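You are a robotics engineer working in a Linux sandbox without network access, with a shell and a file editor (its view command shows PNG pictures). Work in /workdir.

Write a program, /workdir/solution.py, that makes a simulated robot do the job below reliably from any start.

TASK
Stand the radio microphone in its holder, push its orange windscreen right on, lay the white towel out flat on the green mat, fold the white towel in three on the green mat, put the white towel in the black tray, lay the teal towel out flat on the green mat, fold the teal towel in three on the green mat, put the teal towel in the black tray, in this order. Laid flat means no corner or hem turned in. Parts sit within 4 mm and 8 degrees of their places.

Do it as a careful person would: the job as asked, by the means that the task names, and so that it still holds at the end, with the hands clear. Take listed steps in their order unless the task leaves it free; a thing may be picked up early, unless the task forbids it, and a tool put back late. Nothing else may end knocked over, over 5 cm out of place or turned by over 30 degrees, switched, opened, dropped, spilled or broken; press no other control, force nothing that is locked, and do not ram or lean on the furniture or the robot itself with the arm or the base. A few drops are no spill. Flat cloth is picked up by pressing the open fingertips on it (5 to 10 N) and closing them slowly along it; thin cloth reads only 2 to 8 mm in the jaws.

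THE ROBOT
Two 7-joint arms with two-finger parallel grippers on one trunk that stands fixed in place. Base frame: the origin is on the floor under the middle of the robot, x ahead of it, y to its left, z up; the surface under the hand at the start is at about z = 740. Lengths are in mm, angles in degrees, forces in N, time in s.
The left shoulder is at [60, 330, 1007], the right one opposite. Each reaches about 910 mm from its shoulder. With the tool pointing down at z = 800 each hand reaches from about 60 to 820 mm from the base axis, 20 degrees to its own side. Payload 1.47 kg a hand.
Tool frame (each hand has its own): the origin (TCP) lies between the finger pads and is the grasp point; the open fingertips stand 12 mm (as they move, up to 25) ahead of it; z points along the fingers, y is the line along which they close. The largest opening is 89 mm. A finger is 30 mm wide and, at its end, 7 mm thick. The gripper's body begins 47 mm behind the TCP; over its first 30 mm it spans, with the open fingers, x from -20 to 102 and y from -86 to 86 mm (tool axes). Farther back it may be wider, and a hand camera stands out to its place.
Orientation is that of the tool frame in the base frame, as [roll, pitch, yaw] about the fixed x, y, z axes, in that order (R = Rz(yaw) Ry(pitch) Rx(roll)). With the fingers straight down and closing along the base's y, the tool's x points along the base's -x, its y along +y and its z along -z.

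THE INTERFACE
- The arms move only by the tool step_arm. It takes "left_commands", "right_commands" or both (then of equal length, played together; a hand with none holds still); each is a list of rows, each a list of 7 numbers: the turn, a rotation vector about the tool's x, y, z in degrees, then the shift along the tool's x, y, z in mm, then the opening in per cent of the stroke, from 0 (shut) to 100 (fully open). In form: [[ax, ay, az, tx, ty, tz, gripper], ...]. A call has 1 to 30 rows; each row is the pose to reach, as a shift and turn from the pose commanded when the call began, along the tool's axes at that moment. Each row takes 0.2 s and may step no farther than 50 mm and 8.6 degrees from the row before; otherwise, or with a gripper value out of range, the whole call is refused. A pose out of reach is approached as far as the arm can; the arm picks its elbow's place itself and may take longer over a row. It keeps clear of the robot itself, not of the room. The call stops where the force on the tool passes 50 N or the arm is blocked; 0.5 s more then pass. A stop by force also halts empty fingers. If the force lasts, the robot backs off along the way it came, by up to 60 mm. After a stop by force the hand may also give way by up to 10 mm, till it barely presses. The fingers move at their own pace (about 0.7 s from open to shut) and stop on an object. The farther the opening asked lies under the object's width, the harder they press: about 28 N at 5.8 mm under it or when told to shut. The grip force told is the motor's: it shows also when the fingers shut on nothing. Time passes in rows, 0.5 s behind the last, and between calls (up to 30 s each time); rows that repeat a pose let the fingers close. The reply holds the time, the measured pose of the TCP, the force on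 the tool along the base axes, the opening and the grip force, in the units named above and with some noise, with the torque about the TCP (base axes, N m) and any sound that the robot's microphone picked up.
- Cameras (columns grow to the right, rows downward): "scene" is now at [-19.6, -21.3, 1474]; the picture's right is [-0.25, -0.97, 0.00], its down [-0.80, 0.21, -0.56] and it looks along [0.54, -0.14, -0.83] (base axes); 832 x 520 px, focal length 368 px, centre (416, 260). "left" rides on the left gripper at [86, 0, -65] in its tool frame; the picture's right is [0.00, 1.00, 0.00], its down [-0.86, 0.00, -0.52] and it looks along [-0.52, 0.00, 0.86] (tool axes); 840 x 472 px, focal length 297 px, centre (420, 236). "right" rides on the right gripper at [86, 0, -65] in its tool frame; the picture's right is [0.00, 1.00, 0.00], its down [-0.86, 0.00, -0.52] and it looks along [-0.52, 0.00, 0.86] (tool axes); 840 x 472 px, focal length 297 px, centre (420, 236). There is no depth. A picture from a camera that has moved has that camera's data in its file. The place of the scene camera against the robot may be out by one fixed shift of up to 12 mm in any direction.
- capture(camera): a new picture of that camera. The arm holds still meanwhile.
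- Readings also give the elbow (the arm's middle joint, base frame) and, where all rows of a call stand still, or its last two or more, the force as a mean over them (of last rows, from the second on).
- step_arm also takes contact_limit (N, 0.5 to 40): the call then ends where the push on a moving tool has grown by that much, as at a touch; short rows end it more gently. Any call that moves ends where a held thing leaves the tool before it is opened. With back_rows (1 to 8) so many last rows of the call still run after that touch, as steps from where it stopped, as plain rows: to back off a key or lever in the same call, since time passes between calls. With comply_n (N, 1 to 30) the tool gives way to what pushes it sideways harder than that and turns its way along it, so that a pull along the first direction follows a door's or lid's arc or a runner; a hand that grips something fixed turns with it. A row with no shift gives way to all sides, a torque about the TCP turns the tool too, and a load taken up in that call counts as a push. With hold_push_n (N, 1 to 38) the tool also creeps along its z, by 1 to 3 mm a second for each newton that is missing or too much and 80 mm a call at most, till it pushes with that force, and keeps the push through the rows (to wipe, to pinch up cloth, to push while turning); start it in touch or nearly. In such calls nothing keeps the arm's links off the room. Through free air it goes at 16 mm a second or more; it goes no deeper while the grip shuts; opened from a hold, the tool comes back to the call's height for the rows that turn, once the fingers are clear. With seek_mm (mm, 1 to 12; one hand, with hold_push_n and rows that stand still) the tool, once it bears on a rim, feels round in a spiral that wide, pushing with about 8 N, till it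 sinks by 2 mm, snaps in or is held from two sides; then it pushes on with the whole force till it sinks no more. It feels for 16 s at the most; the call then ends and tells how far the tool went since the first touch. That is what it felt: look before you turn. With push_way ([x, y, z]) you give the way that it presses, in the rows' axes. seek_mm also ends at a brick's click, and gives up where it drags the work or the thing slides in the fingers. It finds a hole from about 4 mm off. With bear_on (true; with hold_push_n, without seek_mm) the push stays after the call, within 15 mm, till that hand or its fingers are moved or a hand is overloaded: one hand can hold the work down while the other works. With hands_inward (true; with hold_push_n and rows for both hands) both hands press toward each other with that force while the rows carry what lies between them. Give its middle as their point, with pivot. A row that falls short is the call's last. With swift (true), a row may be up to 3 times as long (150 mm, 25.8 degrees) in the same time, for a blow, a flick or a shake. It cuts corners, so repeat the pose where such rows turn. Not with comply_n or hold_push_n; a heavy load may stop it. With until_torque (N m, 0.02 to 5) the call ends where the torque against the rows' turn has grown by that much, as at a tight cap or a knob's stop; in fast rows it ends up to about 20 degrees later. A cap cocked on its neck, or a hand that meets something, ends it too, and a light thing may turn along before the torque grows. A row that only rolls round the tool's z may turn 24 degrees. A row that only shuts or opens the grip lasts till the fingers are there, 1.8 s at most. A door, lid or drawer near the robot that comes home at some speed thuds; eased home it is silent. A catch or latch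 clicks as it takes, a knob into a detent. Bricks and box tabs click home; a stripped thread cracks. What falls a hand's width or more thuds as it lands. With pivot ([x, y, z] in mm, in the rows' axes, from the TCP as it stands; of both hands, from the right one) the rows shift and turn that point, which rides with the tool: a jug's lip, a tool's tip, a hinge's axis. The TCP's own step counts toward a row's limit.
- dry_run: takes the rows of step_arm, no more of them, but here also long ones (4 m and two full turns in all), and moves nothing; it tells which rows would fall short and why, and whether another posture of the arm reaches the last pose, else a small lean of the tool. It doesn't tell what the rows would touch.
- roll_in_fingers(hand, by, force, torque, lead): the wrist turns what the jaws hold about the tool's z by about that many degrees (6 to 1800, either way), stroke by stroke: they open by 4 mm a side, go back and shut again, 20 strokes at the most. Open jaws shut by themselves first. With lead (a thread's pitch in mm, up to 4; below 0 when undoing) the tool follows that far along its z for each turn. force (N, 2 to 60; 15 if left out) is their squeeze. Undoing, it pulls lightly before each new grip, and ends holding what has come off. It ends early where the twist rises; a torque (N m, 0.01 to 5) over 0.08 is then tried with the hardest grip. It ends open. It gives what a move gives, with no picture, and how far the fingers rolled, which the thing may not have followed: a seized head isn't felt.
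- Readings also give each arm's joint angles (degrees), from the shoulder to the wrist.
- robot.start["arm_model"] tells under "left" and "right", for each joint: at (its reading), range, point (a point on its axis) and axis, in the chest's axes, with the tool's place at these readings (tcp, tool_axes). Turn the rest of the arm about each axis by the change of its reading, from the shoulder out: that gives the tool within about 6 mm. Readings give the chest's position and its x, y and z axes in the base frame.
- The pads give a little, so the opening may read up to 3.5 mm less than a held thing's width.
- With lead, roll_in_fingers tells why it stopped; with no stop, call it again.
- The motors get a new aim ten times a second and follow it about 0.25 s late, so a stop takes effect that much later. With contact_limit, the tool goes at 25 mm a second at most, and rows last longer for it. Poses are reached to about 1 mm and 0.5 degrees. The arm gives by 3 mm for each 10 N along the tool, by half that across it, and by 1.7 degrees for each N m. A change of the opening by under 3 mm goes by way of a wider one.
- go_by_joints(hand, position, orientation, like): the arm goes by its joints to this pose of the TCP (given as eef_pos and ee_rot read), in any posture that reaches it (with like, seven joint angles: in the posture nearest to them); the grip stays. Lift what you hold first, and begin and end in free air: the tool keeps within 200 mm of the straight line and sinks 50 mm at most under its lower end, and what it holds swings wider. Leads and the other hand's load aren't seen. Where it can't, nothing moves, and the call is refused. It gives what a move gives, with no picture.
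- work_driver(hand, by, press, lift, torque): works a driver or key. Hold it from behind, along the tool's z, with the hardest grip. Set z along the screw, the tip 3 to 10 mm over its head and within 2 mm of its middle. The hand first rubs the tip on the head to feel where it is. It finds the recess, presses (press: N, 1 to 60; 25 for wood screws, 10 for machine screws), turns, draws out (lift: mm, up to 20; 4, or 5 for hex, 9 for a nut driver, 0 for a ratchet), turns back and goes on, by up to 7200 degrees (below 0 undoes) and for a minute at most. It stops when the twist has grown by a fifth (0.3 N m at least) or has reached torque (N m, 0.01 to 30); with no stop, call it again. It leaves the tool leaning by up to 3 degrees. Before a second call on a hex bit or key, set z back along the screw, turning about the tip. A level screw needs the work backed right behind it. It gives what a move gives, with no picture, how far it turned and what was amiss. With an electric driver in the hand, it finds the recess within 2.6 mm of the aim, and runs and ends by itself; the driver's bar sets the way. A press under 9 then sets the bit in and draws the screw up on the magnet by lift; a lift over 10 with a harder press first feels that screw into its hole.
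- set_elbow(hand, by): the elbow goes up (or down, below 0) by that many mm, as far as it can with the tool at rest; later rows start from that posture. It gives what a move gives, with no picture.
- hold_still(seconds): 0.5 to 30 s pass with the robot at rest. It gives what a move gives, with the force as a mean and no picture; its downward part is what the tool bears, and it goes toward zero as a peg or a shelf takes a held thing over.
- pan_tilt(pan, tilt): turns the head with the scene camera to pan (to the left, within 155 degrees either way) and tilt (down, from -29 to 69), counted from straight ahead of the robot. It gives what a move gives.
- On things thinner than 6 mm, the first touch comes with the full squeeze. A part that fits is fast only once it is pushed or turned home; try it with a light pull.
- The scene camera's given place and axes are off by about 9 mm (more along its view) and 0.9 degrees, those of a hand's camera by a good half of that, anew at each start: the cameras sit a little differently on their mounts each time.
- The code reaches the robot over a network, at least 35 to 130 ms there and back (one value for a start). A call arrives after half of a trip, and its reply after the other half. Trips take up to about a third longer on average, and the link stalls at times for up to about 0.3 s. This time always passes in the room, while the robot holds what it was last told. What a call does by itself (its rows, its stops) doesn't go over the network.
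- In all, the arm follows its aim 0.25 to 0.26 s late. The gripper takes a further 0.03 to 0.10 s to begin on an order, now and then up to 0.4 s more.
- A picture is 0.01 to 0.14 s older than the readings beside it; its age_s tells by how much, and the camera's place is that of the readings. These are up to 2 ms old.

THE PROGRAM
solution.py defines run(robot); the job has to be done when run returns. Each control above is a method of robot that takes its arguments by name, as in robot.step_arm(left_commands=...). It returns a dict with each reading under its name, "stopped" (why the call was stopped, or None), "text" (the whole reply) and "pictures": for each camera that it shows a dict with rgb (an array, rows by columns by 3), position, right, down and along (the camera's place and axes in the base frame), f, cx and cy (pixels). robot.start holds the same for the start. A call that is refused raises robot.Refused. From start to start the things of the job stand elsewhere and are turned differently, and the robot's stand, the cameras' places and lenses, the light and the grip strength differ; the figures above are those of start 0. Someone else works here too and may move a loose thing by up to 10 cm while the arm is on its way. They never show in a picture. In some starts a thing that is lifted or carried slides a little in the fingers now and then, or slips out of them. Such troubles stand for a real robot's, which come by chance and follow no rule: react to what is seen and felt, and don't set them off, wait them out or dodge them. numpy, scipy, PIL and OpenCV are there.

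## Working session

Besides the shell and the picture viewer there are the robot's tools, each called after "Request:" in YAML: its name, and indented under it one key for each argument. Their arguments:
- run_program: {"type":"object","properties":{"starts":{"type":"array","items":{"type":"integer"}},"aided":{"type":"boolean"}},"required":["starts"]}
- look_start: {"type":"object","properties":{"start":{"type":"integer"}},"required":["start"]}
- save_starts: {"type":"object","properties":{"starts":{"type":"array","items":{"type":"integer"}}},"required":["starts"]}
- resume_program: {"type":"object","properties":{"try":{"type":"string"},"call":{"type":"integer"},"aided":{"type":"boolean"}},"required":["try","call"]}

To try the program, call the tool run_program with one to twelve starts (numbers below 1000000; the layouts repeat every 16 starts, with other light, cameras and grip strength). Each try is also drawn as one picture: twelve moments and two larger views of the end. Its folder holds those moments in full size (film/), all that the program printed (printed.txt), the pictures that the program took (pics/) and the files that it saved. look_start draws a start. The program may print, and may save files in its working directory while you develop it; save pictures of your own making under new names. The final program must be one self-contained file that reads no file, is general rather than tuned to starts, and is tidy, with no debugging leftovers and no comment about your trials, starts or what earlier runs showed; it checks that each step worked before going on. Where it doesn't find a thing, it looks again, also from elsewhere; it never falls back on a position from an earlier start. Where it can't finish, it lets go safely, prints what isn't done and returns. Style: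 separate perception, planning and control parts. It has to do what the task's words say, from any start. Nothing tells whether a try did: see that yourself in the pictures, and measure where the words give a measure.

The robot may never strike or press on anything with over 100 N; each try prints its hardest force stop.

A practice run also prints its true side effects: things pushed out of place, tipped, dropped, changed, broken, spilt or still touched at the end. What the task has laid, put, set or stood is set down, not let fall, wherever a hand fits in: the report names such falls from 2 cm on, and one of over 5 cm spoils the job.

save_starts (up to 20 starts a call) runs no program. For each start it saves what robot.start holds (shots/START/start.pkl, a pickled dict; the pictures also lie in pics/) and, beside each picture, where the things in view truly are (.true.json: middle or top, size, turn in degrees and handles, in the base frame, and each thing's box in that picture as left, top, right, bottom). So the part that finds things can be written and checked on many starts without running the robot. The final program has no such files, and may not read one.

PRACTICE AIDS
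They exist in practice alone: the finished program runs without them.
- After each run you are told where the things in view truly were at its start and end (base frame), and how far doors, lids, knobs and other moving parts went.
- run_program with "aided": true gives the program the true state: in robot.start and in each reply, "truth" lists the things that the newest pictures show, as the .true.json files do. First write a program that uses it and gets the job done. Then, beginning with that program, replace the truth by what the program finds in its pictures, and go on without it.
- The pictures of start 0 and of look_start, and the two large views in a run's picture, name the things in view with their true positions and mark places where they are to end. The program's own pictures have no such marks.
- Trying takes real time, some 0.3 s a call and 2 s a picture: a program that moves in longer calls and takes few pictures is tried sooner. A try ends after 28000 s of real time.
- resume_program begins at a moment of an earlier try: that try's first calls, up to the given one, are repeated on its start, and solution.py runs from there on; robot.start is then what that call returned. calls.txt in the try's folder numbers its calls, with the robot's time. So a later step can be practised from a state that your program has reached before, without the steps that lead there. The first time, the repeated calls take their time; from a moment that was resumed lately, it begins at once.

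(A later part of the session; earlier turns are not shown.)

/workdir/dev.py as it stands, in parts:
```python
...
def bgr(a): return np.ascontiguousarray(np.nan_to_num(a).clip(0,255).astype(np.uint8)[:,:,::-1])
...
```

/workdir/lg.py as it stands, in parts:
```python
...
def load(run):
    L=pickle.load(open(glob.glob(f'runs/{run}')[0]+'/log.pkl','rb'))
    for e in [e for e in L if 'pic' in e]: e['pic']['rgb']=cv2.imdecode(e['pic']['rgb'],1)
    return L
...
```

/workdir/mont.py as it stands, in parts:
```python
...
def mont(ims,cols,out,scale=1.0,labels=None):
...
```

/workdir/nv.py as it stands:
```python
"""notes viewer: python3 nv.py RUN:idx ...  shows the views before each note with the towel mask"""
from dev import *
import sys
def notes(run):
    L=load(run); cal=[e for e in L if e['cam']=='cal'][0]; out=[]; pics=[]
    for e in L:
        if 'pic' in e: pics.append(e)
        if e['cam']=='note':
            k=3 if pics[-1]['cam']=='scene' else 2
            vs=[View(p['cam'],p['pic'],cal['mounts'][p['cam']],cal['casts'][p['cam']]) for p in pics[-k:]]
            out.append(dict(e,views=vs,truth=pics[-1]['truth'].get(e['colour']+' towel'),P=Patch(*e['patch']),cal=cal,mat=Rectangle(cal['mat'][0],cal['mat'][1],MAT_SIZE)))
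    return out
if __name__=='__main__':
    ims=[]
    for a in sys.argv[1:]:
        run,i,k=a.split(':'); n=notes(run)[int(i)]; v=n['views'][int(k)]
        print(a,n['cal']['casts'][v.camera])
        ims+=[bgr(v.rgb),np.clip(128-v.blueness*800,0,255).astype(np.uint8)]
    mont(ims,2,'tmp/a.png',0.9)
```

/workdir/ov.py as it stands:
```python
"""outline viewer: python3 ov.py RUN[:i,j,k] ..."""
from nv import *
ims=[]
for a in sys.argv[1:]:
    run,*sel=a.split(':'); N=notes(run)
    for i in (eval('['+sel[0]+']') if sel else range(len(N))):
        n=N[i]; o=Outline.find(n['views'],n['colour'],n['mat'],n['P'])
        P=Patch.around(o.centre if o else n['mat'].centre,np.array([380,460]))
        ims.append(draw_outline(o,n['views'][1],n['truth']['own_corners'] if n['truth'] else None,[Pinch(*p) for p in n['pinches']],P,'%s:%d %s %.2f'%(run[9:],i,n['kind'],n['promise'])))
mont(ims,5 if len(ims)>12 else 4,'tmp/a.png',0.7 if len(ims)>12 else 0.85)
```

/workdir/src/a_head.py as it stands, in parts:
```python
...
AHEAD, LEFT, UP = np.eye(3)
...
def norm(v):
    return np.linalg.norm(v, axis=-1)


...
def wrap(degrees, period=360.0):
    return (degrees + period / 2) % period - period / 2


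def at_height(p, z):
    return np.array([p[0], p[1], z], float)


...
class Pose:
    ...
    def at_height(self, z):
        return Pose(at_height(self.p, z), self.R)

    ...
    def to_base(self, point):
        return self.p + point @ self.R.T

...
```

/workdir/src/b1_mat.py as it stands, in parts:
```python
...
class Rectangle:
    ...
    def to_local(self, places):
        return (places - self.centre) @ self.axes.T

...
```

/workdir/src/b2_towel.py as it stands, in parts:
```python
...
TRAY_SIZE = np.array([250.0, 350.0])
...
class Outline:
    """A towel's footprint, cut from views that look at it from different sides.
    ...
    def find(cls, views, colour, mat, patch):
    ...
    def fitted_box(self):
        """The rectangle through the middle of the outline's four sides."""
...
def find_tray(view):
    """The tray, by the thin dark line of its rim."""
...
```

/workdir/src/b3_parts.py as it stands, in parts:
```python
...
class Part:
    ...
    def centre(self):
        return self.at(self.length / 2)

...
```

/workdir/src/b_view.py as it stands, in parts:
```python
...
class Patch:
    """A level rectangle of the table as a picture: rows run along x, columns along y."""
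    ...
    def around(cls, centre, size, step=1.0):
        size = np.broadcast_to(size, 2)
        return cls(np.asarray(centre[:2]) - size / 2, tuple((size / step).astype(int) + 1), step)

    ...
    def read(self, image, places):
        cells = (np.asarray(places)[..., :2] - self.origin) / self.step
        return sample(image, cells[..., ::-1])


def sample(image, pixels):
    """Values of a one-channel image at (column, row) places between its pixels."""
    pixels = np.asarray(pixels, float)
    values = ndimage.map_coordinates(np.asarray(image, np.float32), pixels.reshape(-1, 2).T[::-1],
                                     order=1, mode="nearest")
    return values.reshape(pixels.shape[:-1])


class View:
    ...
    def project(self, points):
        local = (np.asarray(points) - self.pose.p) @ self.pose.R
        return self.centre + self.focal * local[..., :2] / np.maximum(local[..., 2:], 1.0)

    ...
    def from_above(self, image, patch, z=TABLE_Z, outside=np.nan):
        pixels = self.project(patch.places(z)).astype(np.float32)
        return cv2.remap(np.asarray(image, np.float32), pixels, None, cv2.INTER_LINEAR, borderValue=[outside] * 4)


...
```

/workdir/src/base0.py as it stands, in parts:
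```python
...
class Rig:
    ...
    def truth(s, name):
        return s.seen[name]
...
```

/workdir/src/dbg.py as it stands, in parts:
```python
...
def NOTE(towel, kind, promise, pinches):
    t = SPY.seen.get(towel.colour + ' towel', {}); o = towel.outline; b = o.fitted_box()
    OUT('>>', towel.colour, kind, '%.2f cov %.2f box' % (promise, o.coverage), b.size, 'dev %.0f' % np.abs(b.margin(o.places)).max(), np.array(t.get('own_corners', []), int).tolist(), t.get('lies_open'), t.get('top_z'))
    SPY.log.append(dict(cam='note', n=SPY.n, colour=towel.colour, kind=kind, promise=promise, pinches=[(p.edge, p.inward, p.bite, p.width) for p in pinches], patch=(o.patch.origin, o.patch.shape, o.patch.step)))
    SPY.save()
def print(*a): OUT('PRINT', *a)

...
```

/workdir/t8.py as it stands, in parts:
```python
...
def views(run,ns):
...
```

```bash
cd /workdir && grep -B4 -A7 -m1 "fell short" runs/013_start0/trace.txt | cut -c1-420; echo; grep -B3 -m1 "fell short" runs/013_start15/trace.txt | cut -c1-420; echo; grep -B3 -A1 -m1 "passed its" runs/013_start3/trace.txt | cut -c1-330; grep -h " dry " runs/013*/trace.txt | cut -d' ' -f3- | sed 's/row [0-9, ]*//g' | cut -c1-110| sort | uniq -c | sort -rn | head -12
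```

```text
#134 step17 t=197/488  L [302.5, -33.7, 773.6] q13,19,42,135,-24,32,-16 f[1.8, -0.9, 1.8] gap 11.0/22 R [298.9, -207.3, 773.3] q15,-13,15,170,8,23,112 f[-0.2, 0.3, 0.6] gap 4.2/28 
#135 step2 t=198/494  L [302.0, -33.5, 772.2] q13,20,42,135,-25,32,-16 f[-0.2, 0.2, 1.3] gap 43.7/0 R [298.7, -207.4, 773.3] q15,-13,15,169,8,24,111 f[0.0, 0.2, 0.1] gap 43.7/0 
#136 step4 t=200/498  L [300.4, -32.9, 842.1] q6,7,51,134,-8,41,-28 f[0.4, 0.4, 0.0] gap 43.7/0 R [299.3, -206.3, 843.1] q16,-29,13,166,10,44,110 f[-0.1, 0.8, -0.2] gap 44.4/0 
#137 step28 t=207/506  L [469.0, 71.2, 1092.8] q170,-100,-26,99,-90,137,-175 f[-0.1, -0.2, 0.1] gap 85.6/0 R [474.7, -411.5, 1100.0] q6,-7,-24,103,14,90,71 f[0.3, 0.1, 0.5] gap 86.6/0 left hand out of reach, approached as far as the arm can: row 26 (row 26: joint 7 at its end (1 is at the shoulder); short by 11.0 mm and 6.0 degrees)
PRINT Putting away the white towel: the left hand fell short.
#138 hold t=208/509 {'seconds': 0.5} L [469.0, 71.2, 1092.9] q170,-100,-26,99,-90,137,-175 f[-0.2, 0.1, 0.1] gap 85.6/0 R [474.6, -411.4, 1100.0] q6,-7,-24,103,14,90,71 f[-0.2, -0.2, 0.2] gap 86.6/0 
#139 step4 t=209/511  L [469.7, 70.4, 1092.9] q170,-100,-27,99,-90,136,-175 f[-0.5, -1.5, 0.4] gap 89.0/0 R [475.6, -412.4, 1101.0] q6,-7,-24,102,14,90,71 f[0.5, 0.5, 0.8] gap 88.7/0 left hand out of reach, approached as far as the arm can: row 1 (row 1: joint 7 at its end (1 is at the shoulder); short by 4.0 mm and 3.0 degrees)
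PRINT Putting away the white towel: the left hand fell short.
#140 hold t=210/512 {'seconds': 0.5} L [469.7, 70.4, 1093.0] q170,-100,-27,99,-90,136,-175 f[0.1, -0.1, 0.2] gap 89.0/0 R [475.6, -412.5, 1101.0] q6,-7,-24,102,14,90,71 f[0.0, 0.1, -0.2] gap 88.7/0 
PRINT Putting away the white towel: the left hand cannot reach [ 470.   70. 1093.].
#141 hold t=212/514 {'seconds': 0.5} L [469.7, 70.4, 1093.0] q170,-100,-27,99,-90,136,-175 f[0.1, 0.0, 0.0] gap 89.0/0 R [475.6, -412.5, 1101.0] q6,-7,-24,102,14,90,71 f[0.2, 0.1, 0.2] gap 88.7/0 
PRINT Putting away the white towel: the left hand cannot reach [ 470.   70. 1093.].

#160 step5 t=233/541 {'hold_push_n': 7} L [339.7, -77.4, 772.2] q28,25,28,123,-18,35,48 f[0.8, 12.9, 7.2] gap 11.4/19 R [458.2, -150.7, 769.0] q17,15,6,137,0,28,50 f[-0.3, -11.9, 7.1] gap 6.8/5 
#161 step3 t=235/549  L [337.4, -75.4, 783.8] q27,23,28,123,-17,37,47 f[2.0, 2.6, -1.4] gap 10.1/18 R [454.9, -152.5, 780.7] q18,12,6,137,-1,30,52 f[-3.2, -3.4, 2.3] gap 6.4/5 
#162 step14 t=237/563  L [340.2, -79.8, 866.0] q25,12,32,122,-9,44,43 f[2.2, 20.0, 7.9] gap 10.1/17 R [452.5, -152.4, 871.2] q-27,0,52,134,-0,46,52 f[-2.0, -20.4, -9.1] gap 6.4/5 left hand out of reach, approached as far as the arm can: row 3 (row 3: the arm would meet the other arm; short by 19.0 mm and 0.0 degrees)
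PRINT Laying out the white towel: the left hand fell short; trying again.

#130 step5 t=219/502 {'hold_push_n': 7} L [358.2, -135.4, 771.1] q31,35,29,109,-22,41,56 f[2.0, 14.3, 7.1] gap 9.4/28 R [485.8, -197.8, 767.7] q-15,19,30,134,-15,30,45 f[-1.4, -12.9, 7.3] gap 4.4/27 
#131 step3 t=220/511  L [356.2, -132.6, 782.8] q30,33,29,109,-22,43,54 f[0.6, 6.3, 0.3] gap 9.0/28 R [482.9, -198.9, 779.5] q-14,16,31,134,-14,32,45 f[-1.0, -6.3, 0.4] gap 4.4/27 
#132 step14 t=224/541  L [621.9, 6.0, 1075.8] q22,54,33,20,-24,107,-49 f[43.5, 10.5, 13.2] gap 8.1/27 R [615.5, -127.5, 1082.4] q-14,27,51,73,-26,86,120 f[-43.2, -10.1, -14.9] gap 4.4/26 
#133 step30 t=225/548 {'contact_limit': 2.5} L [618.3, 5.7, 1070.4] q22,53,34,22,-24,107,-48 f[0.5, -0.8, -1.0] gap 8.1/27 R [613.9, -130.6, 1076.3] q-15,26,50,75,-25,84,119 f[-0.8, 0.1, -1.9] gap 4.4/26 stops so far: 1, the hardest at 54 N | stopped in row 3 (left hand): the force on the tool passed its limit at 54 N (the readi
#134 step3 t=226/555  L [620.2, 4.6, 1071.8] q22,50,25,27,-15,104,-50 f[0.6, 4.3, -0.8] gap 8.1/27 R [614.5, -128.5, 1078.8] q-14,26,50,74,-25,85,120 f[-0.4, -4.2, 0.9] gap 4.4/27 stops so far: 1, the hardest at 54 N
    103 every is in reach
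      2 right hand would fall short: (: the arm would meet the robot's body; short by 6.0 mm and 84.0 degrees; another
      1 right hand would fall short: (: the arm would meet the robot's body; short by 5.0 mm and 89.0 degrees; another
      1 right hand would fall short: (: the arm would meet the robot's body; short by 2.0 mm and 65.0 degrees; another
      1 right hand would fall short: (: joint 7 at its end (1 is at the shoulder); short by 10.0 mm and 76.0 degrees; 
      1 left hand would fall short: (: the arm would meet the robot's body; short by 7.0 mm and 99.0 degrees; another 
      1 left hand would fall short: (: joint 7 at its end (1 is at the shoulder); short by 7.0 mm and 88.0 degrees; an
      1 left hand would fall short: (: joint 7 at its end (1 is at the shoulder); short by 6.0 mm and 92.0 degrees; an
      1 left hand would fall short: (: joint 7 at its end (1 is at the shoulder); short by 11.0 mm and 95.0 degrees; a
```

```bash
cd /workdir && grep -A17 ">> white stow" runs/013_start12/trace.txt | cut -c1-260 | tail -11; echo; grep -A40 -m1 ">> white hang" runs/013_start4/trace.txt | grep -E "step[235] |PRINT|>>" | cut -c1-170 | head -16; python3 ov.py 013_start4:0,1,2,3,4 013_start6:1,2,3,4,5,6,7
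```

```text
#219 step2 t=367/900 {'hold_push_n': 7} L [420.9, 131.0, 766.6] q23,11,4,144,18,22,11 f[-0.7, 0.8, 5.9] gap 54.1/1 R [420.9, -128.9, 766.7] q13,11,14,144,12,22,16 f[0.0, -0.4, 4.6] gap 55.0/1 
#220 step5 t=371/921 {'hold_push_n': 7} L [421.7, 120.0, 772.0] q24,10,5,144,19,22,10 f[-0.8, -12.7, 9.1] gap 14.0/26 R [422.5, -118.6, 771.6] q13,11,15,144,13,21,15 f[-0.4, 12.6, 8.7] gap 12.4/26 
#221 step3 t=372/929  L [420.0, 119.1, 780.1] q24,9,4,144,17,24,13 f[-0.3, -13.8, 0.6] gap 12.4/22 R [420.3, -117.1, 780.4] q14,9,15,143,12,24,17 f[-0.1, 12.1, -1.1] gap 10.9/22 
#222 step24 t=378/961  L [458.7, 610.7, 862.9] q-11,16,-29,116,18,57,-47 f[1.4, -11.5, -0.3] gap 11.8/20 R [475.2, 370.8, 849.2] q54,71,12,34,-7,52,55 f[-0.5, 10.3, 1.2] gap 10.9/21 
#223 capture scene [68]
#224 step7 t=380/975  L [457.6, 611.9, 783.1] q-13,26,-26,118,26,47,-54 f[1.1, -12.1, 2.2] gap 11.9/22 R [474.1, 371.2, 775.3] q54,76,12,38,-7,42,55 f[-2.0, 9.8, 6.9] gap 10.9/21 
#225 step2 t=383/993  L [457.9, 608.1, 783.4] q-13,25,-26,118,26,48,-54 f[0.1, -0.1, 0.3] gap 50.1/0 R [472.5, 373.2, 778.8] q54,76,12,37,-7,43,55 f[-0.1, 0.4, 1.2] gap 50.2/0 
#226 step4 t=384/998  L [454.9, 631.7, 852.5] q-12,19,-30,114,19,55,-50 f[0.0, 0.4, 0.4] gap 50.1/0 R [467.7, 336.7, 827.8] q51,58,12,61,-7,38,56 f[0.0, -0.3, -0.2] gap 50.2/0 
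#227 step19 t=389/1004  L [483.4, 230.0, 1102.0] q8,-10,-3,107,17,82,93 f[-0.9, -0.3, -0.1] gap 88.4/0 R [480.8, -272.2, 1102.8] q8,-11,-9,108,16,84,88 f[-0.2, 0.8, -0.3] gap 86.7/0 
#228 capture scene [69]
#229 step9 t=392/1010  R [396.4, -583.6, 1064.7] q-10,-2,-34,101,11,92,47 f[0.3, 0.3, 0.0] gap 86.7/0 

>> white hang 0.19 cov 0.29 box [133.4 167.8] dev 47 [[489, -501, 772], [398, -459, 742], [441, -430, 745], [307, -620, 747]] 0.27 803.0
#89 step2 t=122/242 {'hold_push_n': 7} R [324.9, -613.0, 771.0] q-14,9,-32,146,11,26,5 f[-0.0, 0.8, 4.6] gap 48.9/1 
#90 step5 t=125/252 {'hold_push_n': 7} R [325.7, -612.7, 772.3] q-14,9,-32,146,10,27,6 f[1.5, 0.8, 6.6] gap 0.0/19 
#91 step3 t=126/257  R [324.9, -611.9, 783.4] q-13,6,-33,146,7,29,8 f[0.1, 0.3, 0.7] gap 0.0/19 
PRINT Laying out the white towel: the right hand does not hold the towel; trying again.
#93 step2 t=128/266  R [324.8, -612.2, 783.5] q-13,6,-33,146,7,29,8 f[0.0, 0.1, 0.1] gap 44.0/0 
>> white hang 0.18 cov 0.31 box [154.5 146.1] dev 49 [[490, -508, 773], [399, -459, 742], [439, -437, 756], [282, -627, 744]] 0.29 798.0
#109 step2 t=151/306 {'hold_push_n': 7} R [298.1, -621.7, 771.2] q2,10,-50,148,17,27,-2 f[-0.2, 0.5, 3.2] gap 47.9/0 
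#110 step5 t=158/337 {'hold_push_n': 7} R [298.8, -622.2, 771.4] q2,10,-50,148,17,27,-2 f[1.3, 1.2, 7.0] gap 0.0/2 
#111 step3 t=159/344  R [298.7, -620.2, 784.1] q4,6,-54,148,10,29,3 f[-0.4, -0.3, -0.7] gap 0.0/0 
PRINT Laying out the white towel: the right hand does not hold the towel; trying again.
#113 step2 t=161/355  R [298.7, -620.3, 784.0] q4,6,-53,148,10,29,3 f[-0.1, -0.0, 0.2] gap 43.4/0 
```

View /workdir/tmp/a.png

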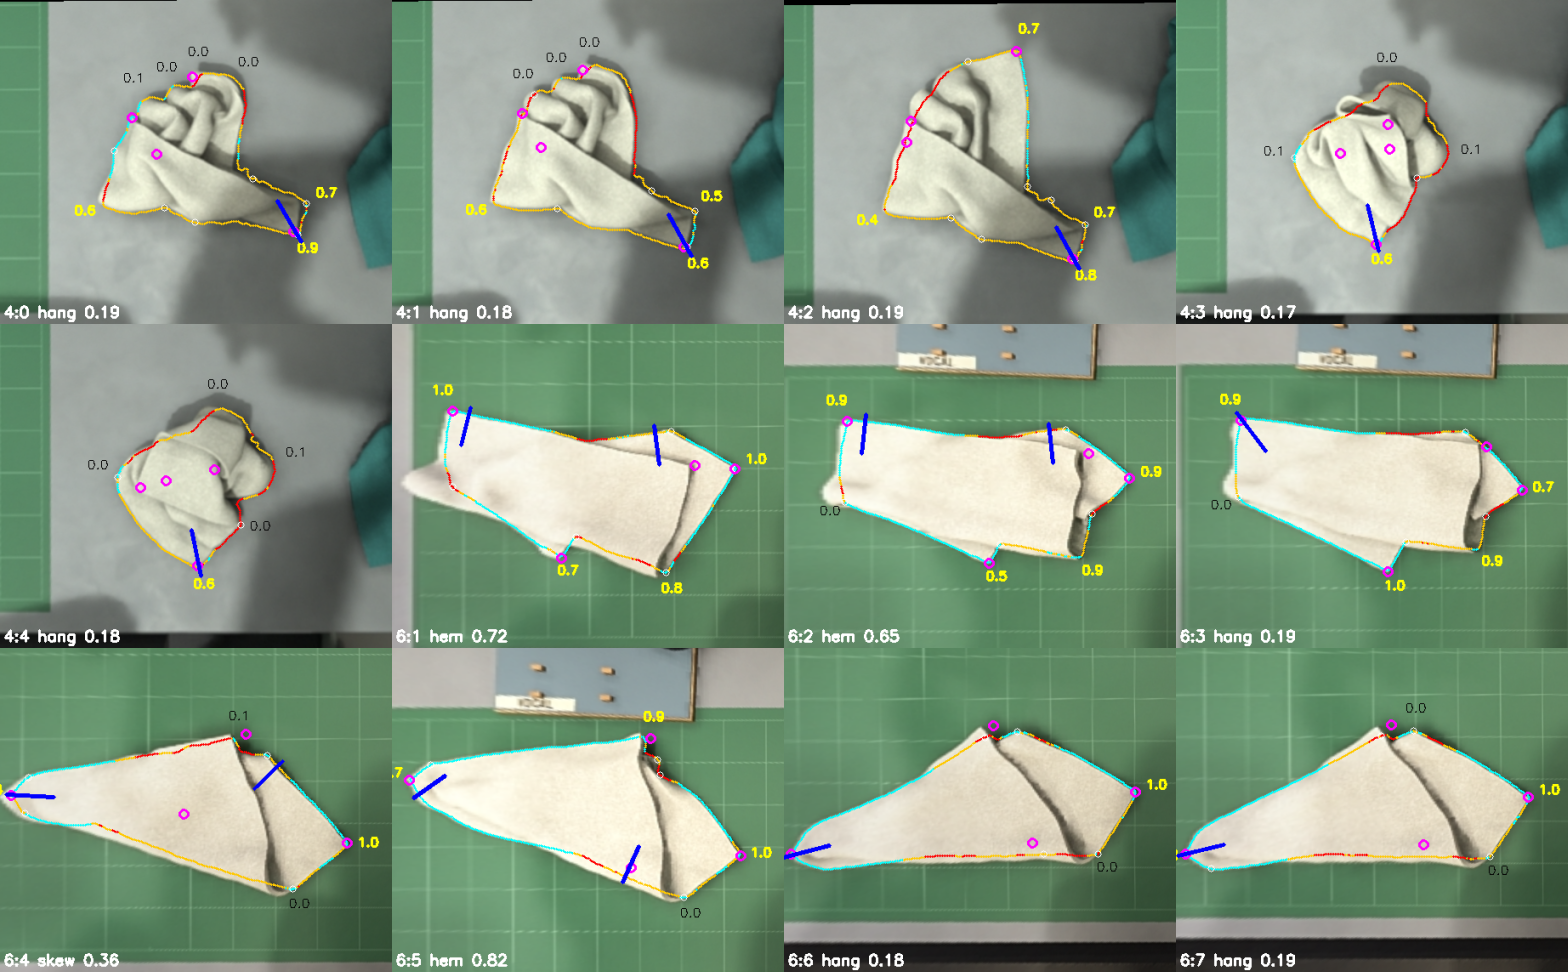

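```bash
cd /workdir && cat > fs.py <<'E'
from nv import *
import re
for d in sorted(glob.glob('runs/'+sys.argv[1]+'*'),key=lambda d:int(d.split('start')[1])):
    N=notes(d[5:]); var=re.findall(r'VAR (.*)',open(d+'/trace.txt').read())
    for a,b in zip(N,N[1:]):
        if b['kind']!='stow': continue
        s=''
        for n in (a,b):
            o=Outline.find(n['views'],n['colour'],n['mat'],n['P']); B=o.fitted_box(); C=np.array(n['truth']['own_corners']); x=B.to_local(C)[:,0]+B.size[0]/2
            if n is a: k=np.argsort(x)
            s+=' | w%3.0f in %s out %s z%s top %d'%(B.size[0],x[k[:2]].round().astype(int),x[k[2:]].round().astype(int),(C[k[:2] if n is a else k[2:],2]-740).astype(int),n['truth']['top_z']-740)
        print(d[14:].ljust(3),(var[b['colour']=='teal'] if var else '').ljust(5),s)
E
python3 fs.py 013; python3 - <<'E'
from t8 import *
ims=[]
for run in ('013_start3','013_start11','013_start5'):
    L=load(run); n=[e for e in L if e['cam']=='note' and e['kind']=='stow'][0]['n']
    V,mat=views(run,range(n+1,n+25)); print([(v.camera,v.n) for v in V])
    ims+=[cv2.resize(bgr(v.rgb),(832,500)) for v in (V[0],V[1],V[3])]
mont(ims,3,'tmp/a.png',0.6)
E
```

```text
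1   0 0    | w198 in [87 88] out [193 194] z[ 9 13] top 21 | w 95 in [87 84] out [6 4] z[28 23] top 28
2   22 7   | w195 in [ 88 103] out [192 192] z[ 9 14] top 22 | w 98 in [86 79] out [10  9] z[23 23] top 32
3   22 7   | w200 in [86 86] out [194 197] z[14 18] top 18 | w 94 in [83 75] out [ 3 -1] z[31 25] top 31
3   22 7   | w201 in [84 92] out [193 201] z[ 9 16] top 20 | w 98 in [88 75] out [0 4] z[28 19] top 31
4   22 7   | w195 in [86 87] out [192 193] z[11 15] top 21 | w 93 in [81 84] out [4 3] z[24 32] top 32
5   22 0   | w208 in [64 90] out [203 206] z[ 9 16] top 22 | w 97 in [65 72] out [-2 -5] z[25 21] top 31
5   22 0   | w200 in [83 88] out [196 197] z[15 16] top 22 | w 99 in [85 84] out [14  1] z[19 29] top 29
5   22 0   | w204 in [81 87] out [193 204] z[15 19] top 20 | w101 in [88 77] out [11  3] z[33 23] top 33
6   22 0   | w196 in [81 86] out [192 192] z[17 15] top 18 | w 96 in [80 84] out [ 6 10] z[29 28] top 29
7   0 7    | w200 in [85 89] out [196 198] z[18 14] top 20 | w 96 in [76 85] out [4 1] z[29 29] top 31
8   22 0   | w204 in [88 94] out [199 206] z[ 9 11] top 22 | w100 in [89 86] out [ 7 -4] z[32 18] top 32
8   22 0   | w210 in [87 90] out [205 207] z[15  9] top 16 | w105 in [89 91] out [3 2] z[17 26] top 26
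8   22 0   | w198 in [85 88] out [192 195] z[13 18] top 22 | w 94 in [84 72] out [2 0] z[27 28] top 32
11  0 7    | w197 in [86 87] out [194 195] z[13 11] top 22 | w 93 in [80 82] out [-1  4] z[25 33] top 33
11  0 7    | w205 in [85 87] out [197 207] z[12 21] top 21 | w 97 in [91 77] out [ 6 -4] z[31 20] top 31
11  0 7    | w202 in [88 89] out [196 202] z[13 14] top 22 | w 99 in [87 89] out [6 5] z[22 30] top 30
11  0 7    | w196 in [85 87] out [193 196] z[16 12] top 18 | w 93 in [80 82] out [7 0] z[22 26] top 28
12  22 7   | w199 in [82 90] out [193 200] z[19 16] top 21 | w 95 in [76 77] out [9 1] z[30 33] top 33
15  0 7    | w197 in [85 88] out [191 194] z[14 17] top 20 | w 93 in [86 74] out [ 1 10] z[32 23] top 32
[('scene', 193), ('scene', 203), ('scene', 209), ('left', 213), ('left', 216)]
[('scene', 200), ('scene', 210), ('scene', 215), ('left', 219), ('left', 222)]
[('scene', 188), ('scene', 198), ('scene', 203), ('left', 207), ('left', 210)]
```

View /workdir/tmp/a.png

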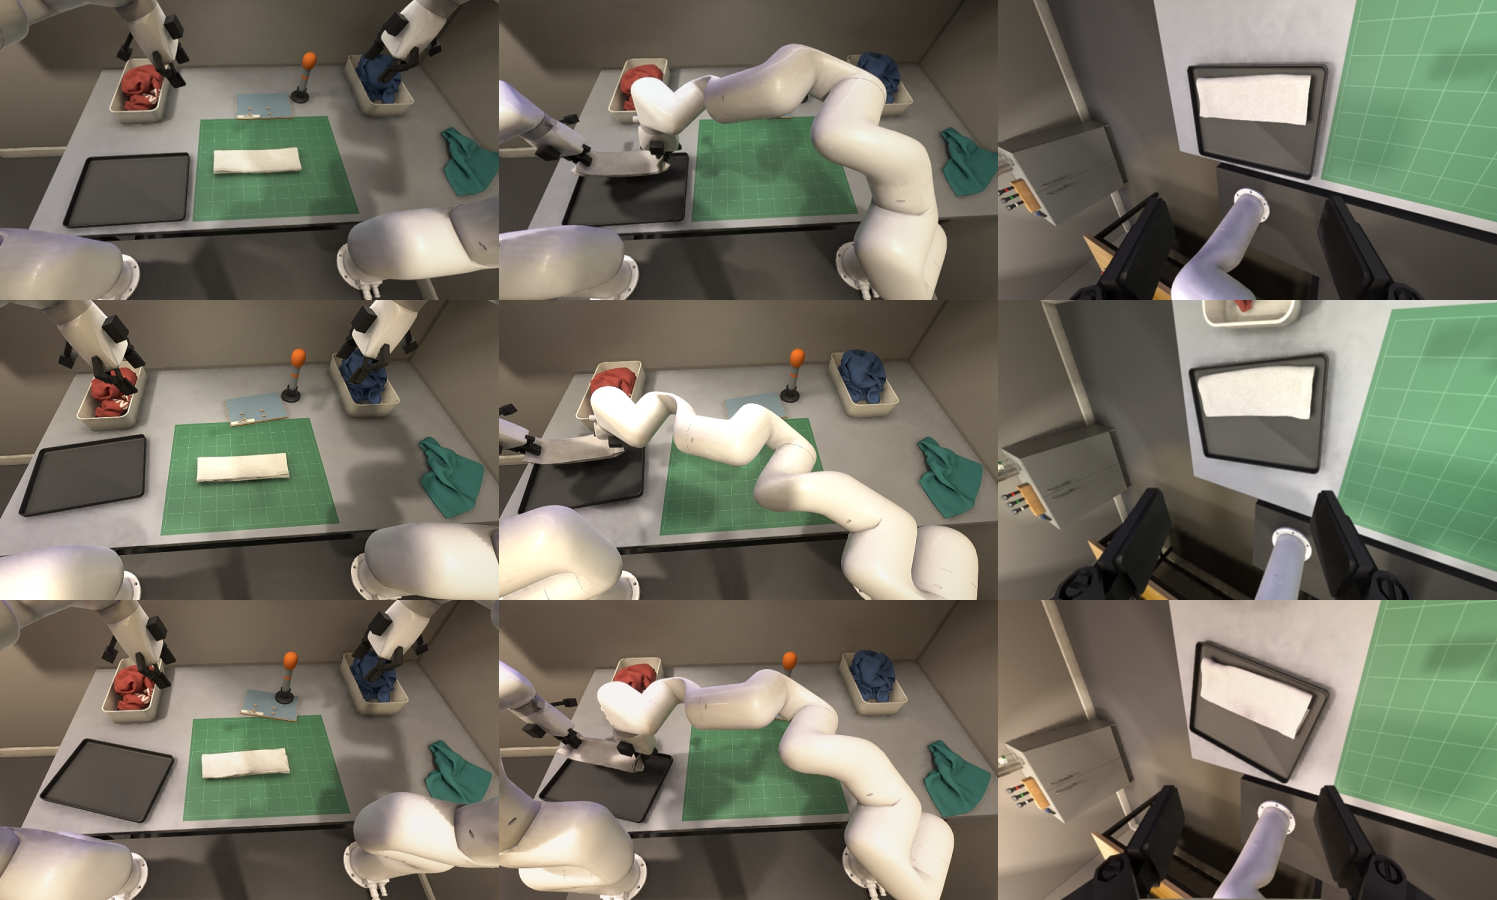

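```bash
cd /workdir && cat > t11.py <<'E'
from t8 import *
for d in sorted(glob.glob('runs/013*'),key=lambda d:int(d.split('start')[1])):
    run=d[5:]; L=load(run)
    for e in [e for e in L if e['cam']=='note' and e['kind']=='stow'][:2]:
        n=e['n']; V,mat=views(run,range(n+1,n+27)); o=[]
        for v in V[:5]:
            T=v.truth.get('black tray'); tr=Rectangle(at_height(T['centre'],740),wrap(T['yaw']+90,180),TRAY_SIZE)
            if v.camera=='scene':
                t=find_tray(v); o.append('%d,%d '%tuple(T['centre'][:2])+('None' if t is None else 'e%.0f/%.0f'%(norm(t.centre[:2]-T['centre'][:2]),abs(wrap(t.yaw-T['yaw']-90,180)))))
            else:
                g=np.moveaxis(np.mgrid[-30:30:3,-125:125:3],0,-1)
                w=sample(v.brightness,v.project(tr.to_base(g+[52,0])+22*UP)); b=sample(v.brightness,v.project(tr.to_base(g*[1.7,1.3]+[-70,0])+10*UP))
                o.append('w%d-%d b%d-%d-%d'%(*np.percentile(w,[2,50]),*np.percentile(b,[25,50,99])))
        print(run[9:],' | '.join(o))
E
python3 t11.py
```

```text
1 338,416 e3/0 | 338,416 e2/0 | 338,416 e3/0 | w176-185 b69-75-80 | w163-203 b76-79-85
2 384,380 e4/1 | 384,380 e2/1 | 384,380 e4/1 | w191-204 b74-79-82 | w173-205 b73-75-82
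3 333,337 e1/0 | 333,337 e2/0 | 333,337 e1/0 | w220-232 b87-93-101 | w195-240 b88-91-97
3 333,337 e1/0 | 333,337 e2/0 | 333,337 e1/0 | w209-227 b85-91-98 | w185-232 b85-87-93
4 338,406 e2/0 | 338,406 e350/3 | 338,406 e2/0 | w170-176 b67-72-82 | w142-169 b63-67-80
5 373,439 e1/0 | 373,439 e1/0 | 373,439 e1/0 | w219-229 b101-108-111 | w192-243 b106-110-120
5 373,439 e1/0 | 373,439 e2/0 | 373,439 e1/0 | w231-238 b106-113-117 | w185-240 b103-107-117
6 355,379 e1/0 | 355,379 e1/0 | 355,379 e1/0 | w187-199 b73-76-80 | w162-184 b63-65-69
7 331,279 e1/0 | 331,279 e37/0 | 331,279 e1/0 | w227-234 b94-102-111 | w180-243 b97-102-115
8 333,338 e3/0 | 333,338 e3/0 | 333,338 e3/0 | w204-209 b80-87-93 | w176-222 b82-85-93
8 333,338 e3/0 | 333,338 e3/0 | 333,338 e3/0 | w204-209 b79-86-93 | w175-222 b82-85-93
11 437,494 e3/0 | 437,494 e3/0 | 436,482 e1/0 | w228-236 b92-98-102 | w215-250 b101-104-111
11 436,482 e2/1 | 436,482 e2/1 | 437,475 e2/0 | w228-242 b94-100-105 | w221-252 b102-106-115
12 415,494 e2/0 | 415,494 e4/2 | 417,486 e3/0 | w167-177 b61-63-72 | w172-191 b68-71-85
15 396,433 e1/0 | 396,433 e1/0 | 396,433 e1/0 | w197-207 b79-85-88 | w155-199 b76-78-85
```

```bash
cd /workdir && cat > fl.py <<'E'
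from nv import *
ims=[]
for d in sorted(glob.glob('runs/'+sys.argv[1]+'*'),key=lambda d:int(d.split('start')[1])):
    N=notes(d[5:])
    for i,n in enumerate(N):
        if n['kind']=='fold' and N[i-1]['kind']!='fold':
            t=n['truth']
            if t and t['lies_open']>float(sys.argv[2]): continue
            v=n['views'][1]; c=np.mean([p[0] for p in n['pinches']],axis=0)+[150,0,0]; P=Patch.around(c,np.array([340,340]))
            im=bgr(v.from_above(v.rgb,P,743))[::-1,::-1].copy()
            cv2.putText(im,'%s:%d '%(d[14:],i)+('%s top %d'%(t['lies_open'],t['top_z']-740) if t else ''),(90,170),0,.6,(0,0,255),1); ims.append(im)
mont(ims,5 if len(ims)<16 else 8,'tmp/a.png',0.9 if len(ims)<16 else .58)
E
python3 fl.py 013 0.995
```

```text
(no output)
```

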